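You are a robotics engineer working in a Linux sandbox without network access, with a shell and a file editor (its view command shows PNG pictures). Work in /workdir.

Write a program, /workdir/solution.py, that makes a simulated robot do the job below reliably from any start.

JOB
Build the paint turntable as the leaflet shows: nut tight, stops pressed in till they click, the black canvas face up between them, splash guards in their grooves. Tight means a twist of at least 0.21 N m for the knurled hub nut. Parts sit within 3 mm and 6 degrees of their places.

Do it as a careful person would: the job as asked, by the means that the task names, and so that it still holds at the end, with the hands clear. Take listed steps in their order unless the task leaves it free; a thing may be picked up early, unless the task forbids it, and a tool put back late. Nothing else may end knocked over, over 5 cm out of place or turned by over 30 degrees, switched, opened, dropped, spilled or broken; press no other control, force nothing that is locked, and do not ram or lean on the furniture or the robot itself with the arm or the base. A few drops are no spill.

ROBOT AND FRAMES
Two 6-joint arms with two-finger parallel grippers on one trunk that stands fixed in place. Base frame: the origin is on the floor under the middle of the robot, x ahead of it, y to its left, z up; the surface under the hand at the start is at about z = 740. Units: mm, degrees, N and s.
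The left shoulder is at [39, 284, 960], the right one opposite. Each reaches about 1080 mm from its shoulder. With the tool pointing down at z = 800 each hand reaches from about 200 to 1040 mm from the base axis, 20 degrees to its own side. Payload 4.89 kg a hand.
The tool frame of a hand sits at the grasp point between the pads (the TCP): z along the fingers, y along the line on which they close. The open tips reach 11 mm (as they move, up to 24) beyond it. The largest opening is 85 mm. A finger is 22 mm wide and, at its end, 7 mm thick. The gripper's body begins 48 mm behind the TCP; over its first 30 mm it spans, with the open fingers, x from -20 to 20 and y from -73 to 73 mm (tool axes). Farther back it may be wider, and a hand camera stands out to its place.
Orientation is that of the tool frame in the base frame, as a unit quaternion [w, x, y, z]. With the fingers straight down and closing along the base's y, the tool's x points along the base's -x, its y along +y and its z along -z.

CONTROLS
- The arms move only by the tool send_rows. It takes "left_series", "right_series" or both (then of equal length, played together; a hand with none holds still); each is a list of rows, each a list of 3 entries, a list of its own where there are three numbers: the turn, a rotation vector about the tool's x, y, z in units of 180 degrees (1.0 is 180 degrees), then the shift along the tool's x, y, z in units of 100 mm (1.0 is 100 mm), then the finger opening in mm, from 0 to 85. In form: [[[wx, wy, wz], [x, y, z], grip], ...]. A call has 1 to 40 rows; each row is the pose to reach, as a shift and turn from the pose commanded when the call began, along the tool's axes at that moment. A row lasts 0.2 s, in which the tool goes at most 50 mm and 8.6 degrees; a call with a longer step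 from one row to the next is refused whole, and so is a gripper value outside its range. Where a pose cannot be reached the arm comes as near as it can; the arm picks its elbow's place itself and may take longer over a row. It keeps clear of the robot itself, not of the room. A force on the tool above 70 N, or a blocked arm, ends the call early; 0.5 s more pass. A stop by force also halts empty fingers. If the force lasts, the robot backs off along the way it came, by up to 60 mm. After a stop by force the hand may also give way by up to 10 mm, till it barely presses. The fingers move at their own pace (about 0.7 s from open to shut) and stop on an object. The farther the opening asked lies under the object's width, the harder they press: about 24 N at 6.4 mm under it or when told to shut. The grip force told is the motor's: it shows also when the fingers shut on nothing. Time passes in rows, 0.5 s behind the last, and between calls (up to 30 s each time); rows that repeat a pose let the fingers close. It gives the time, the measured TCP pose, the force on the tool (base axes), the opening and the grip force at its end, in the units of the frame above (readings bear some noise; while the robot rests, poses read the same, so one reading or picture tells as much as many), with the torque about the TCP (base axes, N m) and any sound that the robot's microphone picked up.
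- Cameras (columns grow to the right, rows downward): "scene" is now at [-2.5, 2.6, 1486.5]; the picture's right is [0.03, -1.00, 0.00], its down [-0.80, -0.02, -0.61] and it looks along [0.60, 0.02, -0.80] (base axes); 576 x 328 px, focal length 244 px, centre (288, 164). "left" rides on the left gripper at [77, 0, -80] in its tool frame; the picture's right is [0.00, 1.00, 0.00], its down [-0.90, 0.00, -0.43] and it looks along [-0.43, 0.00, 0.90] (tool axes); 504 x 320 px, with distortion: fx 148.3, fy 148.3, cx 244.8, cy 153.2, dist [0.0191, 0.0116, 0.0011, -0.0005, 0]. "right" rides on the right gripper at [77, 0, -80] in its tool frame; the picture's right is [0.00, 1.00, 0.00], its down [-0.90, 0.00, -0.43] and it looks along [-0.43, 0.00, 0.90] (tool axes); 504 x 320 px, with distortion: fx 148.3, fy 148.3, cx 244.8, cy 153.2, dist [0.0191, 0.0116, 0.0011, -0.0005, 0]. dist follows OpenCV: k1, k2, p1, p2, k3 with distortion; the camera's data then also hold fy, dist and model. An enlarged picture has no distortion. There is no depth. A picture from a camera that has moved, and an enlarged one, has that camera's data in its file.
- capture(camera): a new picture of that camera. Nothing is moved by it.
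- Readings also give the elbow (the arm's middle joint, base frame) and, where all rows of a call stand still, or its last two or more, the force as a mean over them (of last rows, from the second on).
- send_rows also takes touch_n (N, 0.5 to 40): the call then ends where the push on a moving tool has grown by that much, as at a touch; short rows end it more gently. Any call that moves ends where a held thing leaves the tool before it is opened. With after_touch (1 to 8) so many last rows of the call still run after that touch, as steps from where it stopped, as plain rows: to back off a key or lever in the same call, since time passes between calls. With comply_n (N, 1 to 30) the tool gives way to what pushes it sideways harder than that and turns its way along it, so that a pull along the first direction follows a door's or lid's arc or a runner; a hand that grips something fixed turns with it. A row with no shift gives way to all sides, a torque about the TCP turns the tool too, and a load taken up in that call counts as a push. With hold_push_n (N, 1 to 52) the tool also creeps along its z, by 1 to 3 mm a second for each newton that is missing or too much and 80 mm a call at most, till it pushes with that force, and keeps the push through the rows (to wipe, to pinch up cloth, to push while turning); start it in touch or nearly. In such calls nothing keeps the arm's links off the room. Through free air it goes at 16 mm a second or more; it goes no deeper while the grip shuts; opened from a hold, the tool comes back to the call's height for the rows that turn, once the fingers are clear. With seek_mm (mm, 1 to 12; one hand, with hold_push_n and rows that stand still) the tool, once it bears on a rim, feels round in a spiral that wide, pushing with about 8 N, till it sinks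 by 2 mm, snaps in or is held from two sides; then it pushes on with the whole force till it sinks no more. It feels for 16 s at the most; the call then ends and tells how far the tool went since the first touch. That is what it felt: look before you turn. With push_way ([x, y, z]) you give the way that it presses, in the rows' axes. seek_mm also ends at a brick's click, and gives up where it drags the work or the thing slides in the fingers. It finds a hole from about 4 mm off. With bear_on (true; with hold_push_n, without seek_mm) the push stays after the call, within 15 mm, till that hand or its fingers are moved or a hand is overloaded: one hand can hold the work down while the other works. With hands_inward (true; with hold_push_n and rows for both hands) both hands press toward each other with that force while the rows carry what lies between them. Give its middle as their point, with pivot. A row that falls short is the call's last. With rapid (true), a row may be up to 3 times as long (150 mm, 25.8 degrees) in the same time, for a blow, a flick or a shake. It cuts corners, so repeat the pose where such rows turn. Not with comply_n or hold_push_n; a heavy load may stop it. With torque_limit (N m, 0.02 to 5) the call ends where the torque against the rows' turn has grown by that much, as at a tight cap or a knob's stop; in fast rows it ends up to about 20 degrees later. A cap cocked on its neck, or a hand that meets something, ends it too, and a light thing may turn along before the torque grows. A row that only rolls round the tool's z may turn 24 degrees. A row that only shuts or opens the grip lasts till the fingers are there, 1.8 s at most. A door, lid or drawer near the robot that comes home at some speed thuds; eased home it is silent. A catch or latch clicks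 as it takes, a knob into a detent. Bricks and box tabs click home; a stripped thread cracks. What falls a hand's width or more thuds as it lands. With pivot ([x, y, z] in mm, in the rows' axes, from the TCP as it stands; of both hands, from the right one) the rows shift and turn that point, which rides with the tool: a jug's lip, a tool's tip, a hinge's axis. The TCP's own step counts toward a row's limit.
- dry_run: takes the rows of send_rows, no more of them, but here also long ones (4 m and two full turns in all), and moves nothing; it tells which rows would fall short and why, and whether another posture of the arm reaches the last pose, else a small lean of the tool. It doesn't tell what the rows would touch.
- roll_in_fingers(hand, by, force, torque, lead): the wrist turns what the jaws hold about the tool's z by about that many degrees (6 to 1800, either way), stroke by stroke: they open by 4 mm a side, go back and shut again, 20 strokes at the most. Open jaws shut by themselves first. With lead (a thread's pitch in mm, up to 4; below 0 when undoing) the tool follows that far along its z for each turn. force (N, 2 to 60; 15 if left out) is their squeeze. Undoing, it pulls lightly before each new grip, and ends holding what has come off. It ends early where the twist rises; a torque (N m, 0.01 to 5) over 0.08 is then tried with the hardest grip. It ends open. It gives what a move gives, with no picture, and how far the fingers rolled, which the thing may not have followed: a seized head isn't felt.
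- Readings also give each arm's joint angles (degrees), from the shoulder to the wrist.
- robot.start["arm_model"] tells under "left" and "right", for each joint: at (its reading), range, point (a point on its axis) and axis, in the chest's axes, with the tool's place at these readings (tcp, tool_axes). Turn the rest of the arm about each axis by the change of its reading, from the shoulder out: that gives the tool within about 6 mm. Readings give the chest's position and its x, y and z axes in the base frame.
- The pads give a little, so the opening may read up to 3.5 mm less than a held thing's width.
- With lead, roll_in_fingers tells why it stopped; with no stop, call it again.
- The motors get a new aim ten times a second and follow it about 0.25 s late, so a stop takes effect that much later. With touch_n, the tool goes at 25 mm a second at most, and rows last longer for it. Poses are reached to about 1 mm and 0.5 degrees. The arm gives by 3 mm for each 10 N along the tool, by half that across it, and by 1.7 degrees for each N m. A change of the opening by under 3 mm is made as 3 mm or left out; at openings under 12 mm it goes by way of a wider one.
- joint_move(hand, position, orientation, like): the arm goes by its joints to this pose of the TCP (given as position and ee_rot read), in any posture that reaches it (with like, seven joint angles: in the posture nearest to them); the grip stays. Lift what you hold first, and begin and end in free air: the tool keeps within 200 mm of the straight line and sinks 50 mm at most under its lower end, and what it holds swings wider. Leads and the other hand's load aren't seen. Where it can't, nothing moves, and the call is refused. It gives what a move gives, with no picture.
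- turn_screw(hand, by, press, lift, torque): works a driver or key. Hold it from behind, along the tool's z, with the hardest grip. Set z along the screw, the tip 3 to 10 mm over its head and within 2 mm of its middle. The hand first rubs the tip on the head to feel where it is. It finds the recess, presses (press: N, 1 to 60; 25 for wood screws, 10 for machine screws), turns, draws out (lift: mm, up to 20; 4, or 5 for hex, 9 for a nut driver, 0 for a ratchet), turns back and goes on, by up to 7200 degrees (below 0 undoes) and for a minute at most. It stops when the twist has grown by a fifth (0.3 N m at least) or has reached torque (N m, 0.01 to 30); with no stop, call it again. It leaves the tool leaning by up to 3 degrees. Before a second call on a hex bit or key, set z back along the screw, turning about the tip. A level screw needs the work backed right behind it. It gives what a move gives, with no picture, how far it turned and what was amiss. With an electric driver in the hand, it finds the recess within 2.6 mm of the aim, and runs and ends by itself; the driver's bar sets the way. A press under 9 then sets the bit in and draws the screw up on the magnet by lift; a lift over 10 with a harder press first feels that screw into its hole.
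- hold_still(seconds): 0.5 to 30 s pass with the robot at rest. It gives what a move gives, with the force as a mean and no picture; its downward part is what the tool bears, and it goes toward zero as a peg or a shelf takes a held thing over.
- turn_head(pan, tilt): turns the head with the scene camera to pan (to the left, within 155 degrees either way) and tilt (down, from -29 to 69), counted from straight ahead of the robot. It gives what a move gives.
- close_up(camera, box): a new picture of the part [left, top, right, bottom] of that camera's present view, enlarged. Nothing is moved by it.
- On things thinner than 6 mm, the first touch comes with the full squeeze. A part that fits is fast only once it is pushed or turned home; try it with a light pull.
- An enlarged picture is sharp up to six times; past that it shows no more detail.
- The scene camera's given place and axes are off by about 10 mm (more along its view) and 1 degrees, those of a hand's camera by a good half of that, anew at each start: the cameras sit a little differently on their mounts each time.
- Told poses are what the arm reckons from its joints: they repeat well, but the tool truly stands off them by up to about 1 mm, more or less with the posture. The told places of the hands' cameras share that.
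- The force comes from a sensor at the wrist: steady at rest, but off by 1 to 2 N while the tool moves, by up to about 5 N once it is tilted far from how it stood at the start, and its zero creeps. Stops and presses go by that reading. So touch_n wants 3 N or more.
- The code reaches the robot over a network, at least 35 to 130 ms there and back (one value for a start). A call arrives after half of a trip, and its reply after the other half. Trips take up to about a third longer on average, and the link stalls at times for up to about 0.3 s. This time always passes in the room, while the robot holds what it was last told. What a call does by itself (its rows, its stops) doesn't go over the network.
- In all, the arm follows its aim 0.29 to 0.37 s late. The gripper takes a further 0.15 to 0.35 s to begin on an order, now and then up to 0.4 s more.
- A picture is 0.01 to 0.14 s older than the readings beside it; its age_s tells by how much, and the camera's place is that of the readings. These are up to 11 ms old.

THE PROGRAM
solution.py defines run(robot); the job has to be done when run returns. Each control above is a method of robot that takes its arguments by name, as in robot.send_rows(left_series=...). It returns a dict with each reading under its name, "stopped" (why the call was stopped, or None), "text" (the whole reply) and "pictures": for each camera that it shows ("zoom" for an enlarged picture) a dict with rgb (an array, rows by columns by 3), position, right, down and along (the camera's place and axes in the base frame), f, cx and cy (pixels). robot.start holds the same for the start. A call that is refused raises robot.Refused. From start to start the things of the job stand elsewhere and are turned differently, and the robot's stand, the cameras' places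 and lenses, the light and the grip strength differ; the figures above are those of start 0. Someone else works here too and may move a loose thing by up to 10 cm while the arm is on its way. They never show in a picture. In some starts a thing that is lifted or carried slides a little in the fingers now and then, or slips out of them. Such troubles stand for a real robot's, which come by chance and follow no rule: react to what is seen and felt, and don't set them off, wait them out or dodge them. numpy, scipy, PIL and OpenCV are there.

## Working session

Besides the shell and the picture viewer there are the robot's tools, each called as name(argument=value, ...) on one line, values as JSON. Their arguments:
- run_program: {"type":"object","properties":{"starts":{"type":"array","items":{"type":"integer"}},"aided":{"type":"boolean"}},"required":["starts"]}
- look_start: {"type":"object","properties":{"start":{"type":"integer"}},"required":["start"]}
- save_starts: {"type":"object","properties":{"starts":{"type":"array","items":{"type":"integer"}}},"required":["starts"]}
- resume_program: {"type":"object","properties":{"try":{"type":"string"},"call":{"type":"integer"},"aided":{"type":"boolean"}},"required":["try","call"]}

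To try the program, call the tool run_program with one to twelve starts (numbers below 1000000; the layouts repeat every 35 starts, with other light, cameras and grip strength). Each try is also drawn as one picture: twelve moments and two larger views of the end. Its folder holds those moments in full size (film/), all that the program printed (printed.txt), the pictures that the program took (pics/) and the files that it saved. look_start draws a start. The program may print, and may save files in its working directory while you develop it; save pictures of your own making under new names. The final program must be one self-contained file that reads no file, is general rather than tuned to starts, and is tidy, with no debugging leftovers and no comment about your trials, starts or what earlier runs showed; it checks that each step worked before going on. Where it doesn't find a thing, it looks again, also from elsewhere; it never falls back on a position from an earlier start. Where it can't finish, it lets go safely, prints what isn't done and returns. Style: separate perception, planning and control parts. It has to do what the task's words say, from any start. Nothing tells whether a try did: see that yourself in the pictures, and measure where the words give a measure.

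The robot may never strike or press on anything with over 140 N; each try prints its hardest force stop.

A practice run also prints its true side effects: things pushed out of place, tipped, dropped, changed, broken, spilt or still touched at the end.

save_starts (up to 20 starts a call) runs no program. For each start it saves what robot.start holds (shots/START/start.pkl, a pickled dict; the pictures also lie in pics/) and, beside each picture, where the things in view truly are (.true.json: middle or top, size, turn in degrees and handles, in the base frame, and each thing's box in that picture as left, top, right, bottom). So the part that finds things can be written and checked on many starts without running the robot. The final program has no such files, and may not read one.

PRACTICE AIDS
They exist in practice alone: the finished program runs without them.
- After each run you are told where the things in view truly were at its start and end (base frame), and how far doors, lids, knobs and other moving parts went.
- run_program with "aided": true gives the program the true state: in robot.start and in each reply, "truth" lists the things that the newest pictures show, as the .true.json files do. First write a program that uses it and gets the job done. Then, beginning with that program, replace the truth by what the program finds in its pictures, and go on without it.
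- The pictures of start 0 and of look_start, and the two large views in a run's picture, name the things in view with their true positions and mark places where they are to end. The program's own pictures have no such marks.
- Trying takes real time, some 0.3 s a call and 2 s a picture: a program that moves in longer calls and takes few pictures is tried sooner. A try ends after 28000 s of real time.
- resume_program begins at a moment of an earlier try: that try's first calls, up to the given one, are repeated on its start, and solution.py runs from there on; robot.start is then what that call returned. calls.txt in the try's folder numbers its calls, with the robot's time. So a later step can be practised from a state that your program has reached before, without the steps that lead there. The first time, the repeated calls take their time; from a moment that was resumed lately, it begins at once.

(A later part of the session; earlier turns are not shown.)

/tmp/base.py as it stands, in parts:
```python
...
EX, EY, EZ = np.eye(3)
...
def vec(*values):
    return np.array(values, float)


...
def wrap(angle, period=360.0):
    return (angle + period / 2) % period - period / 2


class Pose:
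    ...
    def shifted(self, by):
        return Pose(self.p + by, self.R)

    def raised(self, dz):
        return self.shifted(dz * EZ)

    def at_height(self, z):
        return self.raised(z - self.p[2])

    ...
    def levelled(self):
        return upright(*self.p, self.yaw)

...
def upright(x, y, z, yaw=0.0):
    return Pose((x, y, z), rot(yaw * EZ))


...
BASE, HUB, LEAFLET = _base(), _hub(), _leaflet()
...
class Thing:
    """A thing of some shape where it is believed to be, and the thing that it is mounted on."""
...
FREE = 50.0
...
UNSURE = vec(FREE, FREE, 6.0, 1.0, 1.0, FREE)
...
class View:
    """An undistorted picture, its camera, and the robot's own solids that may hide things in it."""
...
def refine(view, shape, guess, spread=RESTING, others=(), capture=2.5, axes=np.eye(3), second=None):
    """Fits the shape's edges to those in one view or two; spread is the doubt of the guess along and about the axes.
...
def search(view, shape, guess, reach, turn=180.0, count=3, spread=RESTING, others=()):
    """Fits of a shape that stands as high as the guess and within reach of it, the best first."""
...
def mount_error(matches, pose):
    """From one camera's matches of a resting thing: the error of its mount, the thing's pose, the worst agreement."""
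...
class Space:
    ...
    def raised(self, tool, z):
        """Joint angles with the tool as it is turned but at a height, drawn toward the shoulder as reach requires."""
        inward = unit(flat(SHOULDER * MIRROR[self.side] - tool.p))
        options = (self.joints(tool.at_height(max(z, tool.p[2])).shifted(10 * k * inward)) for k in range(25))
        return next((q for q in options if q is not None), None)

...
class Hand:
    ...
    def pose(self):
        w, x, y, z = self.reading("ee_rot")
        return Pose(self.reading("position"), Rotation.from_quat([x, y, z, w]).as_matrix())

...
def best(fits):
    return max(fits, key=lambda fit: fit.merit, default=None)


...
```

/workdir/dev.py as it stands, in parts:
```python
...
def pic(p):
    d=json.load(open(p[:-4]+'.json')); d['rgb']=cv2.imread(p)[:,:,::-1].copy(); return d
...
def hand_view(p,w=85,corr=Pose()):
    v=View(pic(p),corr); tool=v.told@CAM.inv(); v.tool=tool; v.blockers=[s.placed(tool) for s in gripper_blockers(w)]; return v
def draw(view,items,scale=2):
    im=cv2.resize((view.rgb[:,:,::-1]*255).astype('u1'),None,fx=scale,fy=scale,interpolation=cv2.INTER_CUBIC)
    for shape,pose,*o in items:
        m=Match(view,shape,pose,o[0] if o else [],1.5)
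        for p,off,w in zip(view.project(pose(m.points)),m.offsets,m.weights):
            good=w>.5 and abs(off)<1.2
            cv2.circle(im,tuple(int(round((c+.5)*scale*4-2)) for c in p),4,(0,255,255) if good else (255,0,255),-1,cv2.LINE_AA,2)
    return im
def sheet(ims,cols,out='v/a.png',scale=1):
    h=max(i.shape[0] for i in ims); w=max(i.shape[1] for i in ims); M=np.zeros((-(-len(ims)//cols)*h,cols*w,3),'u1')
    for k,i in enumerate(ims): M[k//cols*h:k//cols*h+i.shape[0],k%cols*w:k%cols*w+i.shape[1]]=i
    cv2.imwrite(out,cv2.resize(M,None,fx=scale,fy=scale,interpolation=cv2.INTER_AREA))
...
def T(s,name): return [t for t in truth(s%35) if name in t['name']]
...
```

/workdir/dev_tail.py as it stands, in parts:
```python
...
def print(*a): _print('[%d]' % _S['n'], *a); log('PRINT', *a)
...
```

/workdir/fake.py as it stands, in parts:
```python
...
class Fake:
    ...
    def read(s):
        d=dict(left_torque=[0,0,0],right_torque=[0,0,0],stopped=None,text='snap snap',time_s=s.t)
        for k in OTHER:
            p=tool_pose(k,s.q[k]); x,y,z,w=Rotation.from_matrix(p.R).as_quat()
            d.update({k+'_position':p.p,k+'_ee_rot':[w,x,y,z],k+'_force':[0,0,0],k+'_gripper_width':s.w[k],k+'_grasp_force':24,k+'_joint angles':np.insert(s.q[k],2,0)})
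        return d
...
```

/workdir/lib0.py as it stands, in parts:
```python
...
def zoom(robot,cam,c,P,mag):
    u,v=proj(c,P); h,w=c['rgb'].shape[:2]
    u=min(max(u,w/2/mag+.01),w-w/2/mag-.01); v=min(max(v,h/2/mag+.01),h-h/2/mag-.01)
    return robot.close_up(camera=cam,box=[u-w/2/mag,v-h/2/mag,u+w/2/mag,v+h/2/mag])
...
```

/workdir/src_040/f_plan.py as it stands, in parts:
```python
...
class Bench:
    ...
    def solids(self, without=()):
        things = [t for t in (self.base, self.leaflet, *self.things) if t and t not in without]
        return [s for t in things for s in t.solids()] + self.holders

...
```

```bash
cd /workdir; cat > t59.py <<'E'
exec(open('t7.py').read().split("\nif __name__")[0])
for d in sorted(glob.glob('runs/04[01]_start*')):
    s=int(d.split('start')[1]); t=T(s,'primed')[0]['centre']; ox,oy=t[0]-1025,t[1]-20
    bestf=None
    for p in sorted(glob.glob(d+'/pics/02[3-9]_zoom.png')):
        v=View(pic(p))
        F=search(v,LEAFLET,upright(707+ox,-252+oy,740),110,8,4,vec(FREE,FREE,2,.7,.7,FREE),[])
        for f in F:
            if not bestf or f.merit>bestf.merit: bestf=f
    f=bestf; print('%d:(%.0f,%.0f,%.1f),'%(s,f.pose.p[0]-ox,f.pose.p[1]-oy,f.pose.yaw),round(f.merit,2),f.pose(LEAFLET.solids[0].pose.p))
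E
python3 t59.py; grep -n "def drag_plans" -A32 src/f_plan.py
```

```text
28:(704,-245,0.0), 0.93 [ 703.9  -172.45  871.53]
29:(700,-251,0.1), 0.96 [ 650.55 -276.91  875.92]
30:(697,-231,-2.9), 0.94 [ 643.57 -308.2   871.84]
59:(704,-276,0.2), 0.62 [ 654.69 -302.73  872.72]
31:(734,-237,1.8), 0.93 [ 687.44 -313.48  873.84]
32:(707,-250,0.4), 0.99 [ 659.71 -277.07  870.52]
33:(705,-206,2.3), 0.71 [ 709.13 -233.01  874.44]
34:(699,-228,0.1), 0.93 [ 648.96 -254.71  871.42]
476:def drag_plans(spaces, thing, link_margin):
477-    """Ways (side, tool, way) to draw a level thing by a fingertip to where it is easily grasped, the best first."""
478-    def hardship(moved):
479-        """Where it cannot be grasped at all, nearer to the arm on the open side of the bench is better."""
480-        costs = (space.cost(moved @ g.tool, gripper_balls(g.wide)) + g.cost for space in spaces for g in grasps)
481-        return min(9 + (np.linalg.norm(moved.p - SHOULDER) - np.linalg.norm(pose.p - SHOULDER)) / 50, *costs)
482-
483-    def approach(space, tool):
484-        unseen = 1 - space.seen_share(tool.raised(35), pose(shape.spots), 0)
485-        return space.line_cost([tool.raised(35), tool], shut) + 3 * unseen + 1 + tool.R[2, 2]
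486-
487-    shape, pose, shut = thing.shape, thing.pose, gripper_balls(0)
488-    if pose.tilt > ASKEW or shape not in DRAGS:
489-        return []
490-    (spots, lengths), plans = DRAGS[shape], []
491-    grasps = [g for g in (PINCHES if shape is WASHER else GRASPS[shape])[::2] if g.cost < 1]
492-    ways = [length * heading(yaw) for length in lengths for yaw in range(0, 360, 30)]
493-    ways = [(2 * hardship(pose.shifted(way)) + np.linalg.norm(way) / lengths[-1], way) for way in ways
494-            if spaces[0].bears(shape, pose.shifted(way)) and spaces[0].lets_pass(shape, [pose, pose.shifted(way)], 1.5)]
495-    turns = [tool_down(EZ, yaw).turned(lean * heading(axis)) for yaw in range(-120, 121, 60)
496-             for axis in range(0, 360, 6) for lean in (10, 20, 30, 38, 45, 52, 58)]
497-    for space, spot in itertools.product([space.with_margin(link_margin) for space in spaces], pose(spots)):
498-        tools = cheapest([touching(spot, turn) for turn in turns], lambda t: space.cost(t, shut) + 1 + t.R[2, 2])
499-        for tool in cheapest(tools[:30], functools.partial(approach, space))[:5]:
500-            first = approach(space, tool)
501-            plans += [(first + cost + space.line_cost([tool, tool.shifted(way), tool.shifted(way).raised(35)], shut),
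502-                       space.side, tool, way) for cost, way in ways]
503-    return [plan[1:] for plan in cheapest(plans, lambda plan: plan[0])]
504-
505-
506-def cheapest(options, cost):
507-    """The options that are possible at all, the cheapest first."""
508-    costs = [cost(option) for option in options]
```

```bash
cd /workdir; cat > t59.py <<'E'
exec(open('t7.py').read().split("\nif __name__")[0])
ims=[]
for d,tr in (('runs/041_start33',upright(724.7,-217.3,740,4)),('runs/040_start59',upright(672,-192,740,-.2))):
    v=View(pic(d+'/pics/009_zoom.png')); rough = vec(FREE, FREE, 15, 1.5, 1.5, FREE)
    f=max(search(v,LEAFLET,tr.shifted(vec(-20,-50,0)),200,15,4,rough,[]),key=lambda f:f.merit); print('scene',f.pose.p,f.pose.yaw,f.merit)
    g=f.pose.levelled().at_height(740); ims.append(draw(v,[(LEAFLET,f.pose)],1))
    v=View(pic(d+'/pics/025_zoom.png'))
    for f in search(v,LEAFLET,g,60,8,3,vec(FREE,FREE,2,.7,.7,FREE),[]): print('  hand',f.pose.p,f.pose.yaw,f.merit,f.support)
    f=max(search(v,LEAFLET,g,60,8,3,vec(FREE,FREE,2,.7,.7,FREE),[]),key=lambda f:f.merit)
    ims.append(draw(v,[(LEAFLET,f.pose)],1))
    f=refine(v,LEAFLET,tr,vec(FREE,FREE,2,.7,.7,FREE),[]); print('  from truth',f.pose.p,f.pose.yaw,f.merit,f.support); ims.append(draw(v,[(LEAFLET,f.pose)],1))
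sheet(ims,3,scale=.9)
E
python3 t59.py
```

```text
scene [ 740.43 -205.4   737.5 ] 1.5105190488195805 0.9708771020718036
  hand [ 704.6  -155.92  741.05] 2.3134585733471167 0.7151117768868709 0.7151117768868709
  from truth [ 724.05 -218.52  741.07] 5.282839180033004 0.469305351024713 0.469305351024713
scene [ 699.03 -189.76  733.26] 1.1376759421175728 0.7517338273646256
  hand [ 653.92 -226.07  739.01] 0.18919694458186828 0.616944883435433 0.616944883435433
  from truth [ 669.26 -190.08  740.27] 0.32816970746407703 0.6806777322247847 0.6806777322247847
```

View /workdir/v/a.png

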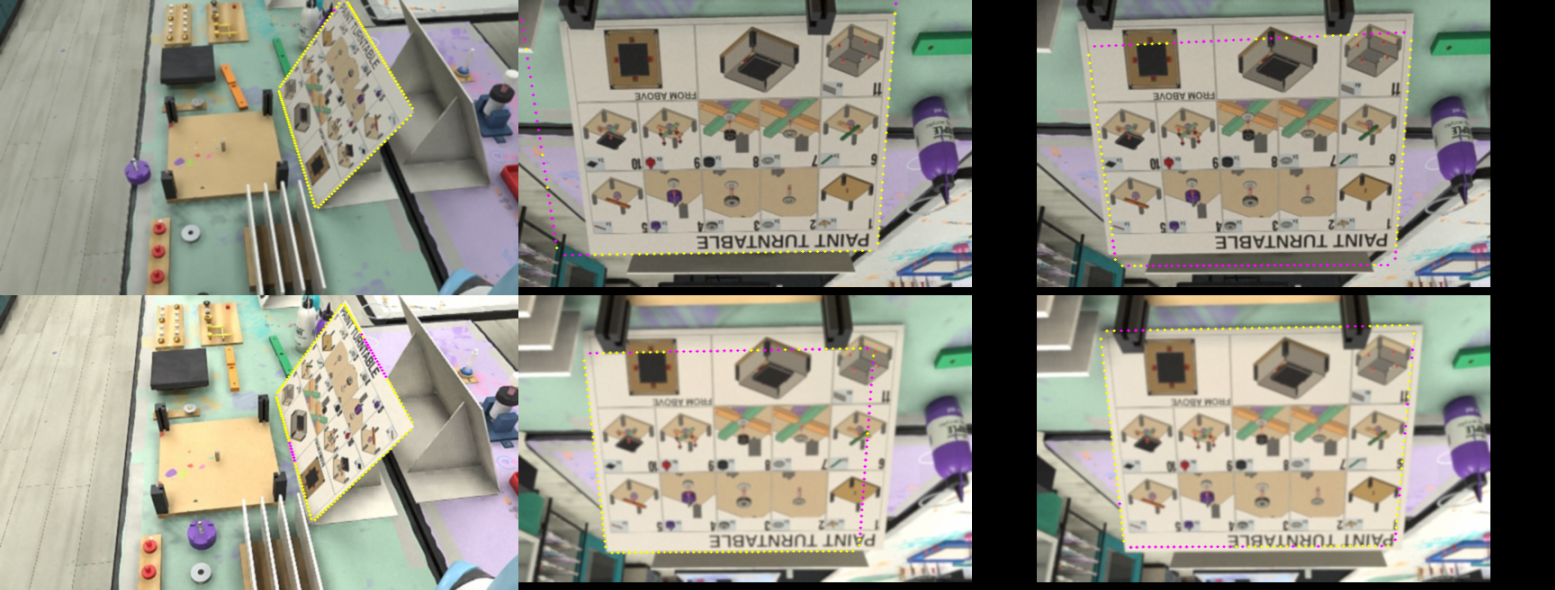

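```bash
cd /workdir; ls runs/044_start33/pics | head -30; cat src/d_see.py
```

```text
168_right.json
168_right.png
176_right.json
176_right.png
177_right.json
177_right.png
186_right.json
186_right.png
187_right.json
187_right.png
196_right.json
196_right.png
197_right.json
197_right.png
205_right.json
205_right.png
206_right.json
206_right.png
215_right.json
215_right.png
216_right.json
216_right.png
224_right.json
224_right.png
226_right.json
226_right.png
235_right.json
235_right.png
236_right.json
236_right.png
# ======================================================================================
# Perception: finding the kit's shapes in pictures
# ======================================================================================

FREE = 50.0
RESTING = vec(FREE, FREE, 0.05, 0.1, 0.1, FREE)
UNSURE = vec(FREE, FREE, 6.0, 1.0, 1.0, FREE)
FALLEN = vec(20.0, 20.0, 20.0, 10.0, 10.0, FREE)
SIZE_DOUBT = 0.7  # per cent

# hue and its tolerance, range of saturation, range of brightness against that of the picture
COLOURS = {
    "wood": (36, 16, (0.16, 0.58), (0.5, 9)), "orange": (27, 14, (0.47, 9), (0.5, 9)),
    "green": (148, 22, (0.36, 9), (0.25, 9)), "purple": (268, 22, (0.32, 9), (0.25, 9)),
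    "red": (358, 14, (0.52, 9), (0.35, 9)), "black": (0, 360, (-9, 0.45), (-9, 0.62)),
    "steel": (0, 360, (-9, 0.22), (0.45, 9)), "white": (0, 360, (-9, 0.2), (1.0, 9)),
    "paper": (0, 360, (-9, 0.3), (0.7, 9))}


def nudged(pose, x, axes=np.eye(3)):
    """A pose shifted by x[:3] and turned by x[3:], both along the given axes."""
    return pose.turned(axes @ x[3:]).shifted(axes @ x[:3])


def sample(image, pixels):
    pixels = np.asarray(pixels, np.float32)
    blocks = [cv2.remap(image, block, None, cv2.INTER_LINEAR, borderMode=cv2.BORDER_REPLICATE)
              for block in np.array_split(pixels, 1 + len(pixels) // 30000)]
    return np.concatenate(blocks)


def within(value, limits, softness):
    return np.clip(0.5 + np.minimum(value - limits[0], limits[1] - value) / softness, 0, 1)


def unhidden(eye, points, solids):
    """Which of the points none of the solids hides from the eye."""
    seen = np.ones(len(points), bool)
    if len(points) and len(solids):
        middle = points.mean(axis=0)
        spread, way = np.linalg.norm(points - middle, axis=1).max(), middle - eye
        centres = np.array([s.pose.p for s in solids]) - eye
        off_line = centres - np.clip(centres @ way / (way @ way), 0, 1)[:, None] * way
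        for k in np.flatnonzero(np.linalg.norm(off_line, axis=1) - spread
                                < np.linalg.norm([s.half for s in solids], axis=1)):
            seen &= ~solids[k].hides(eye, points)
    return seen


class View:
    """An undistorted picture, its camera, and the robot's own solids that may hide things in it."""

    def __init__(self, picture, correction=Pose(), blockers=(), brightness=None):
        axes = np.c_[picture["right"], picture["down"], picture["along"]]
        self.told = Pose(picture["position"], Rotation.from_matrix(axes).as_matrix())
        self.camera, self.blockers = self.told @ correction, list(blockers)
        self.f, self.centre = picture["f"], vec(picture["cx"], picture["cy"]) - 0.5
        self.rgb = cv2.GaussianBlur(np.asarray(picture["rgb"], np.float32) / 255, (0, 0), 0.8)
        self.lab = cv2.cvtColor(self.rgb, cv2.COLOR_RGB2Lab)
        self.hsv = cv2.cvtColor(self.rgb, cv2.COLOR_RGB2HSV)
        self.size = vec(*self.lab.shape[1::-1])
        self.faint = 0.35 + 1.6 * np.median(np.linalg.norm(np.gradient(self.lab, axis=0), axis=-1))
        self.brightness = brightness or float(np.percentile(self.hsv[..., 2], 60))

    def project(self, points, camera=None):
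        camera = camera or self.camera
        q = (points - camera.p) @ camera.R
        return self.centre + self.f * q[..., :2] / np.maximum(q[..., 2:], 1e-3)

    def covers(self, pixels, border=2.0):
        return np.all((pixels >= border) & (pixels <= self.size - 1 - border), axis=-1)

    def shows(self, points, solids=()):
        """Which of the points lie in the picture and behind nothing."""
        seen = self.covers(self.project(points))
        seen[seen] = unhidden(self.camera.p, points[seen], [*self.blockers, *solids])
        return seen

    def pixel_size(self, point):
        return max((point - self.camera.p) @ self.camera.R[:, 2], 40.0) / self.f

    def tint(self, colour):
        """How much each pixel looks like a colour, from 0 to 1."""
        hue, tolerance, saturation, brightness = COLOURS[colour]
        return (within(wrap(self.hsv[..., 0] - hue), (-tolerance, tolerance), 8)
                * within(self.hsv[..., 1], saturation, 0.12)
                * within(self.hsv[..., 2] / self.brightness, brightness, 0.25)).astype(np.float32)

    def disregard(self, points):
        """Paints over what some points span, so that it has none of the kit's colours."""
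        hull = cv2.convexHull(self.project(points).round().astype(np.int32))
        cv2.fillConvexPoly(self.hsv, hull, (200, 1, 1))
        cv2.polylines(self.hsv, [hull], True, (200, 1, 1), 1 + int(4 / self.pixel_size(points[0])))

    def edge_field(self, blur):
        """The direction across the edge at each pixel as a doubled angle, weighted by how plain the edge is."""
        dy, dx = np.gradient(cv2.GaussianBlur(self.lab, (0, 0), blur), axis=(0, 1))
        xx, yy, xy = (dx * dx).sum(axis=-1), (dy * dy).sum(axis=-1), (dx * dy).sum(axis=-1)
        slope = np.sqrt(xx + yy) + 1e-6
        return (np.dstack([xx - yy, 2 * xy]) / (slope * (slope + 3.0 / math.hypot(1, blur)))[..., None]).astype("f4")

    def edge_offsets(self, pixels, normals, width):
        """For each sample, the offset along its normal to the likeliest edge nearby, and how plain that edge is."""
        steps = np.arange(-math.ceil(2.5 * width) - 2, math.ceil(2.5 * width) + 2.1, 0.5)
        across = pixels[:, None] + steps[:, None] * normals[:, None]
        along = normals[:, None, ::-1] * vec(1, -1)
        profile = sum(sample(self.lab, across + t * along) for t in (-1.2, 0.0, 1.2)) / 3
        slope = np.linalg.norm(profile[:, 2:] - profile[:, :-2], axis=-1)
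        before, here, after, steps = slope[:, :-2], slope[:, 1:-1], slope[:, 2:], steps[2:-2]
        merit = ((here >= before) & (here > after)) * np.sqrt(here) * np.exp(-0.5 * (steps / (1.3 * width)) ** 2)
        merit *= here ** 2 / (here ** 2 + self.faint ** 2)
        pick = np.arange(len(pixels)), merit.argmax(axis=1)
        a, b, c = before[pick], here[pick], after[pick]
        offsets = steps[pick[1]] + np.clip(0.25 * (a - c) / np.minimum(a - 2 * b + c, -1e-6), -0.5, 0.5)
        return offsets, (merit[pick] > 0) * b ** 4 / (b ** 4 + self.faint ** 4)


class Match:
    """The visible edges of a shape at a pose, paired with the edges in a view."""

    def __init__(self, view, shape, pose, others, width):
        edges = shape.edges_from(pose.inv()(view.camera.p))
        edges = edges[unhidden(pose.inv()(view.camera.p), edges[:, :3], shape.solids)]
        seen = view.shows(pose(edges[:, :3]), others)
        edges, self.shown = edges[seen], seen.sum() / max(len(seen), 1)
        pixels = view.project(pose(edges[:, :3]))
        ways = view.project(pose(edges[:, :3] + 0.1 * edges[:, 3:])) - pixels
        plain = np.linalg.norm(ways, axis=1) > 0.02 / view.pixel_size(pose.p)
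        self.view, self.points, self.count = view, edges[plain, :3], int(plain.sum())
        self.normals = unit(ways[plain])[:, ::-1] * vec(-1, 1)
        self.offsets, self.weights = np.zeros(0), np.zeros(0)
        if self.count:
            self.offsets, self.weights = view.edge_offsets(pixels[plain], self.normals, width)
        self.targets = (pixels[plain] * self.normals).sum(axis=1) + self.offsets
        self.tolerance = max(0.9, 0.42 / view.pixel_size(pose.p))

    def errors(self, pose, camera=None):
        return (self.view.project(pose(self.points), camera) * self.normals).sum(axis=1) - self.targets

    def agreement(self, errors):
        """How many samples have an edge right where they should."""
        return float((self.weights / (1 + (errors / self.tolerance) ** 4)).sum())


class Fit:
    """A pose with the share of its visible edges that the view bears out, and of its face that has its colour.

    Both are judged where the shape appears to be, which may be a little nearer or farther than it is.
    """

    def __init__(self, view, shape, pose, others, apparent):
        self.pose, self.match = pose, Match(view, shape, apparent, others, 1.5)
        self.count, self.shown = self.match.count, self.match.shown
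        self.support = self.match.agreement(self.match.offsets) / max(self.count, 20)
        spots = apparent(shape.spots)
        seen = view.shows(spots, [*(s.placed(apparent) for s in shape.solids), *others])
        self.colour = sample(view.tint(shape.colour), view.project(spots)[None])[0, seen].mean() if seen.any() else 0.6
        self.merit = self.support * min(1.0, 0.3 + self.colour)


def refine(view, shape, guess, spread=RESTING, others=(), capture=2.5, axes=np.eye(3), second=None):
    """Fits the shape's edges to those in one view or two; spread is the doubt of the guess along and about the axes.

    A seventh unknown slides the shape along the line of sight, as blur and glare change how large it looks.
    Of two views, the one that bears the pose out less gives the fit.
    """
    if not shape.period:
        spread = np.where(np.abs(np.r_[0, 0, 0, guess.R[:, 2] @ axes]) > 0.9, 0.01, spread)
    points, sight_lines = guess(shape.edges[::3, :3]), {}
    for v in filter(None, (view, second)):
        seen = v.shows(points, others)
        sight_lines[v] = points[seen if seen.any() else ...].mean(axis=0) - v.camera.p
    x, spread = np.zeros(7), np.r_[spread, SIZE_DOUBT]

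    def apparent(v, x):
        return nudged(guess, x[:6], axes).shifted(x[6] / 100 * sight_lines[v])

    def equations(v, share):
        pose = apparent(v, x)
        pixel = v.pixel_size(pose.p)
        width = min(max(share * capture / pixel, 0.4 / pixel, 1.2), 14.0)
        match = Match(v, shape, pose, others, width)
        error = match.errors(pose)
        J = np.array([match.errors(apparent(v, x + 0.01 * e)) - error for e in np.eye(7)]).T / 0.01
        weight = match.weights * min(1.0, 30 / max(match.count, 1)) / (0.3 * width) ** 2
        return J, error, weight, np.full(match.count, 0.6 * max(width, 1 / pixel))

    for share in (1.0, 0.7, 0.45, 0.3, 0.15, 0.0, 0.0):
        J, error, weight, scale = map(np.concatenate, zip(*(equations(v, share) for v in sight_lines)))
        step = np.zeros(7)
        for _ in range(4):
            w = weight / (1 + ((error + J @ step) / scale) ** 2) ** 2
            step = -np.linalg.solve(J.T @ (w[:, None] * J) + np.diag(spread ** -2), J.T @ (w * error) + x / spread ** 2)
        x += step
    fits = (Fit(v, shape, nudged(guess, x[:6], axes), others, apparent(v, x)) for v in sight_lines)
    return min(fits, key=lambda fit: fit.merit)


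def slid_fit(fit, thing, tool, spread, turns, capture, others=()):
    """A clearly better fit of a held thing that may have slid and turned between the pads, or else the given one.

    Fits that show its top edge on are left out, since one line in the picture would bear out all their edges.
    """
    def facing(pose):
        return abs(unit(view.camera.p - pose(thing.shape.height * EZ)) @ pose.R[:, 2])

    view = fit.match.view
    guesses = (thing.pose.turned(turn * tool.R[:, 1], tool(10 * EZ)).shifted(tool.R @ vec(x, 0, z))
               for turn in turns for x in (0, 3, -3) for z in (0, 3, 7))
    fits = (refine(view, thing.shape, guess, spread, others, capture, tool.R) for guess in guesses)
    better = [f for f in fits if f.support > fit.support + 0.04 and facing(f.pose) >= 0.4 * facing(thing.pose)]
    return max(better, key=lambda f: f.support, default=fit)


def thinned(rows, count):
    return rows[np.unique(np.linspace(0, len(rows) - 1, count).astype(int))]


def rough_poses(view, shape, guess, reach, turn, count, others, aside=math.inf):
    """The likeliest poses as high as the guess and within reach and turn of it, by colour and edge directions."""
    pixel = view.pixel_size(guess.p)
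    step = max(1.3 * pixel, shape.detail)
    ticks = step * np.arange(-(reach // step), reach // step + 1)
    places = np.stack(np.meshgrid(ticks, ticks, 0), axis=-1).reshape(-1, 3)
    places = guess.levelled()(places[(np.linalg.norm(places, axis=1) <= reach) & (np.abs(places[:, 1]) < aside)])
    spin = min(turn, shape.period / 2)
    turns = np.linspace(-spin, spin, 1 + 2 * math.ceil(math.radians(spin) * shape.radius / step))
    axes = np.array([rot(t * EZ) @ guess.R for t in turns])
    tint = view.tint(shape.colour)

    def colour_at(points):
        pixels = view.project(points)
        return np.where(view.covers(pixels), sample(tint, pixels), 0.3).mean(axis=1)

    core = colour_at(places[:, None] + shape.core @ guess.R.T)
    if reach > 2 * shape.apart[:2].min():
        core *= view.shows(places + guess.R @ shape.core.mean(axis=0), others)
    places = places[np.argsort(-core)[:max(int((core > 0.33).sum()), 50)][:max(300000 // len(axes), 2000)]]
    colour = np.concatenate([colour_at(places[:, None] + thinned(shape.spots, 14) @ R.T) for R in axes])
    best = np.argsort(-colour)[:40000]
    places, axes, colour = places[best % len(places)], axes[best // len(places)], colour[best]
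    crest = thinned(shape.crest, 48)
    points = places[:, None] + crest[:, :3] @ axes.transpose(0, 2, 1)
    pixels = view.project(points)
    way = unit(view.project(points + 0.1 * crest[:, 3:] @ axes.transpose(0, 2, 1)) - pixels + 1e-9)
    field = sample(view.edge_field(max(0.5, 0.45 * step / pixel)), pixels) * view.covers(pixels)[..., None]
    edges = field[..., 0] * (way[..., 1] ** 2 - way[..., 0] ** 2) - field[..., 1] * 2 * way[..., 0] * way[..., 1]
    inside, outside = (colour_at(places[:, None] + rim @ axes.transpose(0, 2, 1))
                       for rim in (shape.inside, shape.outside))
    score, found = edges.mean(axis=1) + 0.25 * colour + 0.3 * (inside - outside), []
    while len(found) < count and score.max() > 0.2:
        k = score.argmax()
        found.append(Pose(places[k], axes[k]))
        score[np.linalg.norm((places - places[k]) @ axes[k] / shape.apart, axis=1) < 1] = 0
    return found


def search(view, shape, guess, reach, turn=180.0, count=3, spread=RESTING, others=()):
    """Fits of a shape that stands as high as the guess and within reach of it, the best first."""
    capture = 1.3 * max(shape.detail, 1.3 * view.pixel_size(guess.p))
    fits = []
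    for pose in rough_poses(view, shape, guess, reach, turn, count, others):
        tries = [refine(view, shape, pose, spread, others, capture)]
        if 0.25 < tries[0].merit < 0.8 and shape.period and shape.height < 30:
            way = pose.p - view.camera.p
            parallax = flat(way) * shape.height / max(-way[2], 50)
            tries += [refine(view, shape, tries[0].pose.shifted(k * parallax), spread, others) for k in (0.5, 1.0)]
        if shape.period == 180 and tries[0].merit > 0.3:
            tries += [refine(view, shape, slid, spread, others, capture)
                      for slid in rough_poses(view, shape, tries[0].pose, min(reach, 120), 0, 1, (), 5.0)]
        fits.append(max(tries, key=lambda fit: fit.merit))
    return sorted(fits, key=lambda fit: -fit.merit)


def patches(view, shape, centre, reach, count, others):
    """Places as high as centre and within reach of it that show a patch of the shape's colour and size."""
    ticks = np.arange(-reach, reach, shape.radius / 6)
    grid = centre + np.stack(np.meshgrid(ticks, ticks, 0), axis=-1)[:, :, 0]
    tint = sample(view.tint(shape.colour), view.project(grid))
    tint[tint > 0] *= view.shows(grid[tint > 0], others)
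    score = cv2.GaussianBlur(tint, (0, 0), 3.5) - cv2.GaussianBlur(tint, (0, 0), 9)
    peaks = (score == cv2.dilate(score, np.ones((11, 11)))) & (score > 0.15)
    return grid[peaks][np.argsort(-score[peaks])[:count]]


def fallen_fits(view, shape, spot, reach, others):
    """Fits of a shape that leans or lies on its side, on a floor as high as a spot and within reach of that."""
    def refined(pose, capture):
        return refine(view, shape, pose, FALLEN, others, capture, pose.R)

    fits = search(view, shape, upright(*spot), reach, spread=FALLEN, others=others)
    spins = np.arange(0, shape.period or 1, 30)
    for middle in patches(view, shape, spot + shape.radius * EZ, reach, 2, others) if shape.rests else ():
        turns = [rot(yaw * EZ) @ rot(tilt * EY) @ rot(spin * EZ)
                 for tilt in shape.rests for yaw in range(0, 360, 30) for spin in spins]
        tries = [refined(Pose(middle - R @ shape.middle, R), 0.35 * shape.radius) for R in turns]
        fits += sorted(tries, key=lambda fit: -fit.support)[:3]
    return [max(fit, refined(fit.pose, 2.5), key=lambda f: f.merit) for fit in fits if fit.merit > 0.35]


def mount_error(matches, pose):
    """From one camera's matches of a resting thing: the error of its mount, the thing's pose, the worst agreement."""
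    spread = vec(FREE, FREE, 0.15, 0.1, 0.1, FREE, 5.0, 5.0, 12.0, 0.6, 0.6, 0.6)

    def errors(x):
        return [m.errors(nudged(pose, x[:6]), m.view.told @ nudged(Pose(), x[6:])) for m in matches]

    def residuals(x):
        weighted = [e * np.sqrt(m.weights * min(1.0, 30 / max(m.count, 1)) / (1 + (m.offsets / m.tolerance) ** 4))
                    / (0.4 * m.tolerance) for m, e in zip(matches, errors(x))]
        return np.concatenate([*weighted, x / spread])

    x = least_squares(residuals, np.zeros(12), x_scale=spread).x
    worst = min(m.agreement(e / 2) / max(m.agreement(m.offsets), 1.0) for m, e in zip(matches, errors(x)))
    return nudged(Pose(), x[6:]), nudged(pose, x[:6]), worst


def gripper_blockers(opening):
    """Solids in the tool frame that hide things from the hand's own camera."""
    tip, half = tip_reach(opening), opening / 2
    solids = [block((-22, -40, -100), (22, 40, -52))]
    for side in (1, -1):
        solids += [block((-11.8, side * (half - 0.6), tip - 40), (11.8, side * (half + 8.5), tip + 0.8)),
                   block((-9, side * half, tip - 45), (9, side * (half + 16), tip - 6)),
                   block((-21, side * min(half, 15), -95), (21, side * 80, tip - 34))]
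    return solids
```

```bash
cd /workdir; cat > t63.py <<'E'
exec(open('t7.py').read().split("\nif __name__")[0])
import pickle
def prep(d):
    s=int(d.split('start')[1]); t=T(s,'turntable base')[0]; base=Thing(BASE,upright(*t['centre'][:2],740,wrap(t['yaw'],90)))
    P=sorted(glob.glob(d+'/pics/*zoom.png'))[:7]
    sv=View(pic(P[0])); rough = vec(FREE, FREE, 15, 1.5, 1.5, FREE)
    b0=best(search(sv,BASE,base.pose,60,10,1,rough)); sb=Thing(BASE,b0.pose.levelled().at_height(740))
    g=best(search(sv,LEAFLET,upright(*b0.pose.p).shifted(-260*EY),200,15,4,rough,sb.solids()))
    V=[hand_view(p) for p in P[1:6]]
    far=[best(f for dz in (-12,-4,4,12) for f in search(v,BASE,base.pose.raised(dz),20,4,1,UNSURE)).match for v in V[:2]]
    m,pose,_=mount_error(far,base.pose); pose=pose.levelled().at_height(740)
    near=[refine(hand_view(p,85,m),BASE,pose,vec(5,5,.5,.01,.01,.01)).match for p in P[3:6]]
    m,pose,ag=mount_error(far+near,pose); base.pose=pose.levelled().at_height(740)
    v=hand_view(P[6],85,m); v.brightness=V[1].brightness
    return v,g,base,sb,ag
if __name__=='__main__':
  out={}
  for d in sys.argv[1:]:
    v,g,base,sb,ag=prep(d); gp=g.pose.levelled().at_height(740); sp=vec(FREE,FREE,2,.7,.7,FREE)
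    f=best(search(v,LEAFLET,gp,60,8,3,sp,base.solids()))
    h=best(refine(v,LEAFLET,gp.shifted(vec(x,y,0)),sp,base.solids(),10) for x in range(-40,41,20) for y in range(-40,41,20))
    rel=gp.shifted(base.pose.p-sb.pose.p)
    print(d[5:],'ag %.2f'%ag,'scene',gp.p[:2].round(),'rel',rel.p[:2].round(),'%.1f %.2f'%(gp.yaw,g.merit),'| as run',f.pose.p[:2].round(),'%.1f %.2f'%(f.pose.yaw,f.merit),'| multi',h.pose.p[:2].round(),'%.1f %.2f'%(h.pose.yaw,h.merit),flush=True)
E
(python3 t63.py runs/036_start* runs/037_start* > f0.txt 2>&1 &); python3 t63.py runs/040_start* runs/041_start*; sleep 3; cat f0.txt
```

```text
040_start28 ag 1.00 scene [ 683. -114.] rel [ 706. -103.] -0.1 0.98 | as run [ 704. -105.] -0.4 0.97 | multi [ 704. -105.] -0.4 0.97
040_start29 ag 1.00 scene [ 671. -187.] rel [ 659. -203.] 0.8 0.97 | as run [ 655. -204.] -0.1 0.99 | multi [ 655. -204.] -0.1 0.99
040_start30 ag 1.00 scene [ 664. -230.] rel [ 652. -240.] -2.3 0.96 | as run [ 649. -242.] -2.6 0.94 | multi [ 649. -242.] -2.6 0.94
040_start59 ag 1.00 scene [ 679. -181.] rel [ 672. -184.] -0.6 0.95 | as run [ 673. -185.] -0.1 0.97 | multi [ 673. -185.] -0.1 0.97
041_start31 ag 1.00 scene [ 696. -241.] rel [ 688. -242.] 1.7 0.98 | as run [ 686. -244.] 1.9 0.97 | multi [ 686. -244.] 1.9 0.97
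041_start32 ag 1.00 scene [ 657. -216.] rel [ 653. -202.] -1.1 0.98 | as run [ 653. -204.] 0.0 0.98 | multi [ 653. -204.] 0.0 0.99
041_start33 ag 1.00 scene [ 753. -209.] rel [ 736. -194.] 1.9 0.87 | as run [ 727. -193.] 2.7 0.99 | multi [ 727. -193.] 2.7 0.99
041_start34 ag 1.00 scene [ 654. -196.] rel [ 660. -187.] 1.0 0.99 | as run [ 658. -188.] 0.6 0.97 | multi [ 658. -188.] 0.6 0.97
036_start20 ag 1.00 scene [690. -70.] rel [691. -78.] 0.1 0.97 | as run [689. -82.] -0.1 0.99 | multi [689. -82.] -0.1 0.99
036_start21 ag 1.00 scene [ 658. -215.] rel [ 658. -203.] -0.2 0.97 | as run [ 655. -204.] -0.2 1.00 | multi [ 655. -204.] -0.1 1.00
036_start22 ag 1.00 scene [ 678. -199.] rel [ 685. -200.] 0.2 0.98 | as run [ 683. -202.] 0.2 0.98 | multi [ 683. -202.] 0.2 0.98
037_start24 ag 1.00 scene [ 662. -197.] rel [ 675. -184.] -0.3 0.96 | as run [ 674. -185.] -0.2 0.99 | multi [ 674. -185.] -0.2 0.99
037_start25 ag 1.00 scene [ 627. -192.] rel [ 642. -193.] 0.1 0.98 | as run [ 638. -194.] -0.5 0.93 | multi [ 638. -194.] -0.5 0.93
037_start26 ag 1.00 scene [ 673. -280.] rel [ 657. -254.] -0.6 0.98 | as run [ 655. -255.] -0.0 0.99 | multi [ 655. -255.] -0.0 0.99
037_start27 ag 1.00 scene [611. -90.] rel [616. -94.] 1.1 0.98 | as run [615. -95.] 0.9 0.88 | multi [615. -95.] 0.9 0.88
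```

```bash
cd /workdir && python3 mk.py final && diff solution.py sol_040.py && echo same; wc -l solution.py; ls src; sed -n 400,560p src/f_plan.py
```

```text
same
2518 solution.py
a_head.py
b_geom.py
c_kit.py
d_see.py
e_kin.py
f_plan.py
g_control.py
h_look.py
i_carry.py
j_job.py
    """Free places on the table for a thing that lies askew, tipped up to some tilts."""
    shape, pose, solids = thing.shape, thing.pose, Solids(bench.solids([thing]))
    spots = [spot for spot in bench.spots if np.linalg.norm(flat(spot - pose.p)) > 30 or pose.tilt not in tilts]
    spots = [spot for spot in spots if solids.distances(spot[None] + 5 * EZ).min() > shape.radius + 12]
    hinge = unit(np.cross(EZ, pose.R[:, 2]))
    poses = [shape.laid(rot(yaw * EZ) @ rot((tilt - pose.tilt) * hinge) @ pose.R, spot)
             for spot in spots for tilt in tilts for yaw in range(0, 360, 30)]
    return Seat(Thing(shape, Pose()), poses, 6.0, is_rough=True)


def next_seats(bench, thing, seat):
    """Where to take a thing next, the best first: to its seat, to where it is tipped up, or only to more room."""
    tilt = thing.pose.tilt
    if tilt < ON_SIDE:
        yield seat
    if tilt > (ON_SIDE if thing.shape is STOP else ASKEW):
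        yield table_seat(bench, thing, [46] if thing.shape is STOP else [t for t in (0, 22, 44) if t < tilt - 2])
    if tilt > ASKEW:
        yield table_seat(bench, thing, [tilt])


def way_out(space, thing, grasp):
    """Tool poses that lift a grasped thing free: straight up, or else sideways first. None if there are none."""
    tool, hold = thing.pose @ grasp.tool, grasp.tool.inv()
    rise = {GUARD: 112.0, HUB: 35.0}.get(thing.shape, 45.0)
    first = tool.raised(LIFT_FREE.get(thing.shape, 4.0) + 3)
    slides = [d * heading(yaw) for d in (15, 40, 70, 110) for yaw in range(0, 360, 30)]
    for slide in (0 * EX, *slides):
        path = [first, first.shifted(slide), tool.shifted(slide).raised(rise)]
        if (space.lets_pass(thing.shape, [pose @ hold for pose in path])
                and space.line_cost(path, gripper_balls(grasp.width), 0.9) < math.inf):
            return path
    return None


def best_place(space, shape, grasp, places, entry):
    """The cost of the least cramped of some places for a thing in this grasp, and that place."""
    shut, options = gripper_balls(grasp.width), [(math.inf, 0)]
    tools = [place @ grasp.lifted for place in places]
    drops = [drop_height(shape, place, tool, grasp.width) for place, tool in zip(places, tools)]
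    rough = [space.cost(tool.raised(drop), shut) if drop < entry + 3 else math.inf for tool, drop in zip(tools, drops)]
    for k in (k for k in np.argsort(rough)[:3] if rough[k] < math.inf):
        tool = tools[k].raised(drops[k])
        options.append((space.line_cost([tool, tools[k].raised(entry + 12)], shut)
                        + 0.5 * space.line_cost([tool, tool.shifted(places[k].R @ grasp.back)],
                                                gripper_balls(grasp.release)), k))
    cost, k = min(options)
    return cost, places[k]


Plan = collections.namedtuple("Plan", "cost side grasp place")


def grasp_plans(spaces, thing, seat, grasps):
    """Ways to move a thing to its seat with one of the grasps, the best first."""
    options, plans = [], []
    grasps = [g for g in grasps if seat.poses and (thing.pose.R[2] @ g.tool.R[:, 2] < -0.6 or thing.shape is CANVAS)]
    for space, grasp in itertools.product(spaces, grasps):
        cost = space.cost(thing.pose @ grasp.tool, gripper_balls(grasp.wide))
        if cost < math.inf and (thing.shape is not WASHER
                                or space.cost(thing.pose @ grasp.tool, gripper_balls(grasp.width)) < math.inf):
            options.append((cost + SIDE_COST[space.side] + grasp.cost, space, grasp))
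    for cost, space, grasp in sorted(options, key=lambda option: option[0]):
        if sum(plan.side == space.side for plan in plans) >= 8:
            continue
        tool = thing.pose @ grasp.tool
        hover = tool.shifted(thing.pose.R @ grasp.back)
        cost += 0.5 * space.line_cost([tool, hover], gripper_balls(grasp.wide))
        if cost < math.inf:
            place_cost, place = best_place(space, thing.shape, grasp, seat.places(), seat.entry)
            if place_cost < math.inf and way_out(space, thing, grasp):
                cost += 1.5 * (1 - space.seen_share(hover, thing.pose(thing.shape.core), grasp.wide))
                plans.append(Plan(cost + place_cost, space.side, grasp, place))
    return sorted(plans, key=lambda plan: plan.cost)


def drag_plans(spaces, thing, link_margin):
    """Ways (side, tool, way) to draw a level thing by a fingertip to where it is easily grasped, the best first."""
    def hardship(moved):
        """Where it cannot be grasped at all, nearer to the arm on the open side of the bench is better."""
        costs = (space.cost(moved @ g.tool, gripper_balls(g.wide)) + g.cost for space in spaces for g in grasps)
        return min(9 + (np.linalg.norm(moved.p - SHOULDER) - np.linalg.norm(pose.p - SHOULDER)) / 50, *costs)

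    def approach(space, tool):
        unseen = 1 - space.seen_share(tool.raised(35), pose(shape.spots), 0)
        return space.line_cost([tool.raised(35), tool], shut) + 3 * unseen + 1 + tool.R[2, 2]

    shape, pose, shut = thing.shape, thing.pose, gripper_balls(0)
    if pose.tilt > ASKEW or shape not in DRAGS:
        return []
    (spots, lengths), plans = DRAGS[shape], []
    grasps = [g for g in (PINCHES if shape is WASHER else GRASPS[shape])[::2] if g.cost < 1]
    ways = [length * heading(yaw) for length in lengths for yaw in range(0, 360, 30)]
    ways = [(2 * hardship(pose.shifted(way)) + np.linalg.norm(way) / lengths[-1], way) for way in ways
            if spaces[0].bears(shape, pose.shifted(way)) and spaces[0].lets_pass(shape, [pose, pose.shifted(way)], 1.5)]
    turns = [tool_down(EZ, yaw).turned(lean * heading(axis)) for yaw in range(-120, 121, 60)
             for axis in range(0, 360, 6) for lean in (10, 20, 30, 38, 45, 52, 58)]
    for space, spot in itertools.product([space.with_margin(link_margin) for space in spaces], pose(spots)):
        tools = cheapest([touching(spot, turn) for turn in turns], lambda t: space.cost(t, shut) + 1 + t.R[2, 2])
        for tool in cheapest(tools[:30], functools.partial(approach, space))[:5]:
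            first = approach(space, tool)
            plans += [(first + cost + space.line_cost([tool, tool.shifted(way), tool.shifted(way).raised(35)], shut),
                       space.side, tool, way) for cost, way in ways]
    return [plan[1:] for plan in cheapest(plans, lambda plan: plan[0])]


def cheapest(options, cost):
    """The options that are possible at all, the cheapest first."""
    costs = [cost(option) for option in options]
    return [options[k] for k in np.argsort(costs) if costs[k] < math.inf]


def bar_ends(bars):
    """Frames at the middle of the cross whose x runs out along each half of each bar."""
    return [bar.pose @ upright(0, 0, 0, yaw) for bar in bars for yaw in (0, 180)]


def straddle(end, radius, lean, opening):
    """The tool with a finger on either side of a bar's end, its camera outward."""
    return end @ tips_at(vec(radius, 0, 4 + lean / 30), tool_down(EZ, 180, lean), opening)


def pressing_poses(spaces, knobs):
    """The cost and, for each side, the tool pose that lays shut fingertips on one of two knobs."""
    best_cost, best_tools, shut = math.inf, None, gripper_balls(0)
    for order in (knobs, knobs[::-1]):
        options = []
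        for space, knob, other in zip(spaces, order, order[::-1]):
            tools = [(tips_at(knob, tool_down(EZ, yaw).turned(lean * np.cross(EZ, unit(knob - other))), 0), lean)
                     for yaw in range(-180, 180, 20) for lean in (0, 8, 16)]
            costs = [(space.line_cost([t.raised(6), t.raised(40)], shut) + lean / 10, t) for t, lean in tools]
            options.append([(cost, tool, arm_balls(space.side, space.joints(tool), 0)) for cost, tool in costs
                            if cost < math.inf and space.joints(tool) is not None])
        for a, b in itertools.product(*options):
            if a[0] + b[0] < best_cost:
                apart = (cdist(a[2][:, :3], b[2][:, :3]) - a[2][:, 3:] - b[2][:, 3]).min()
                cost = a[0] + b[0] + 8 * math.exp(-(apart - 35) / 12)
                if apart > 35 and cost < best_cost:
                    best_cost, best_tools = cost, {spaces[0].side: a[1], spaces[1].side: b[1]}
    return best_cost, best_tools
```

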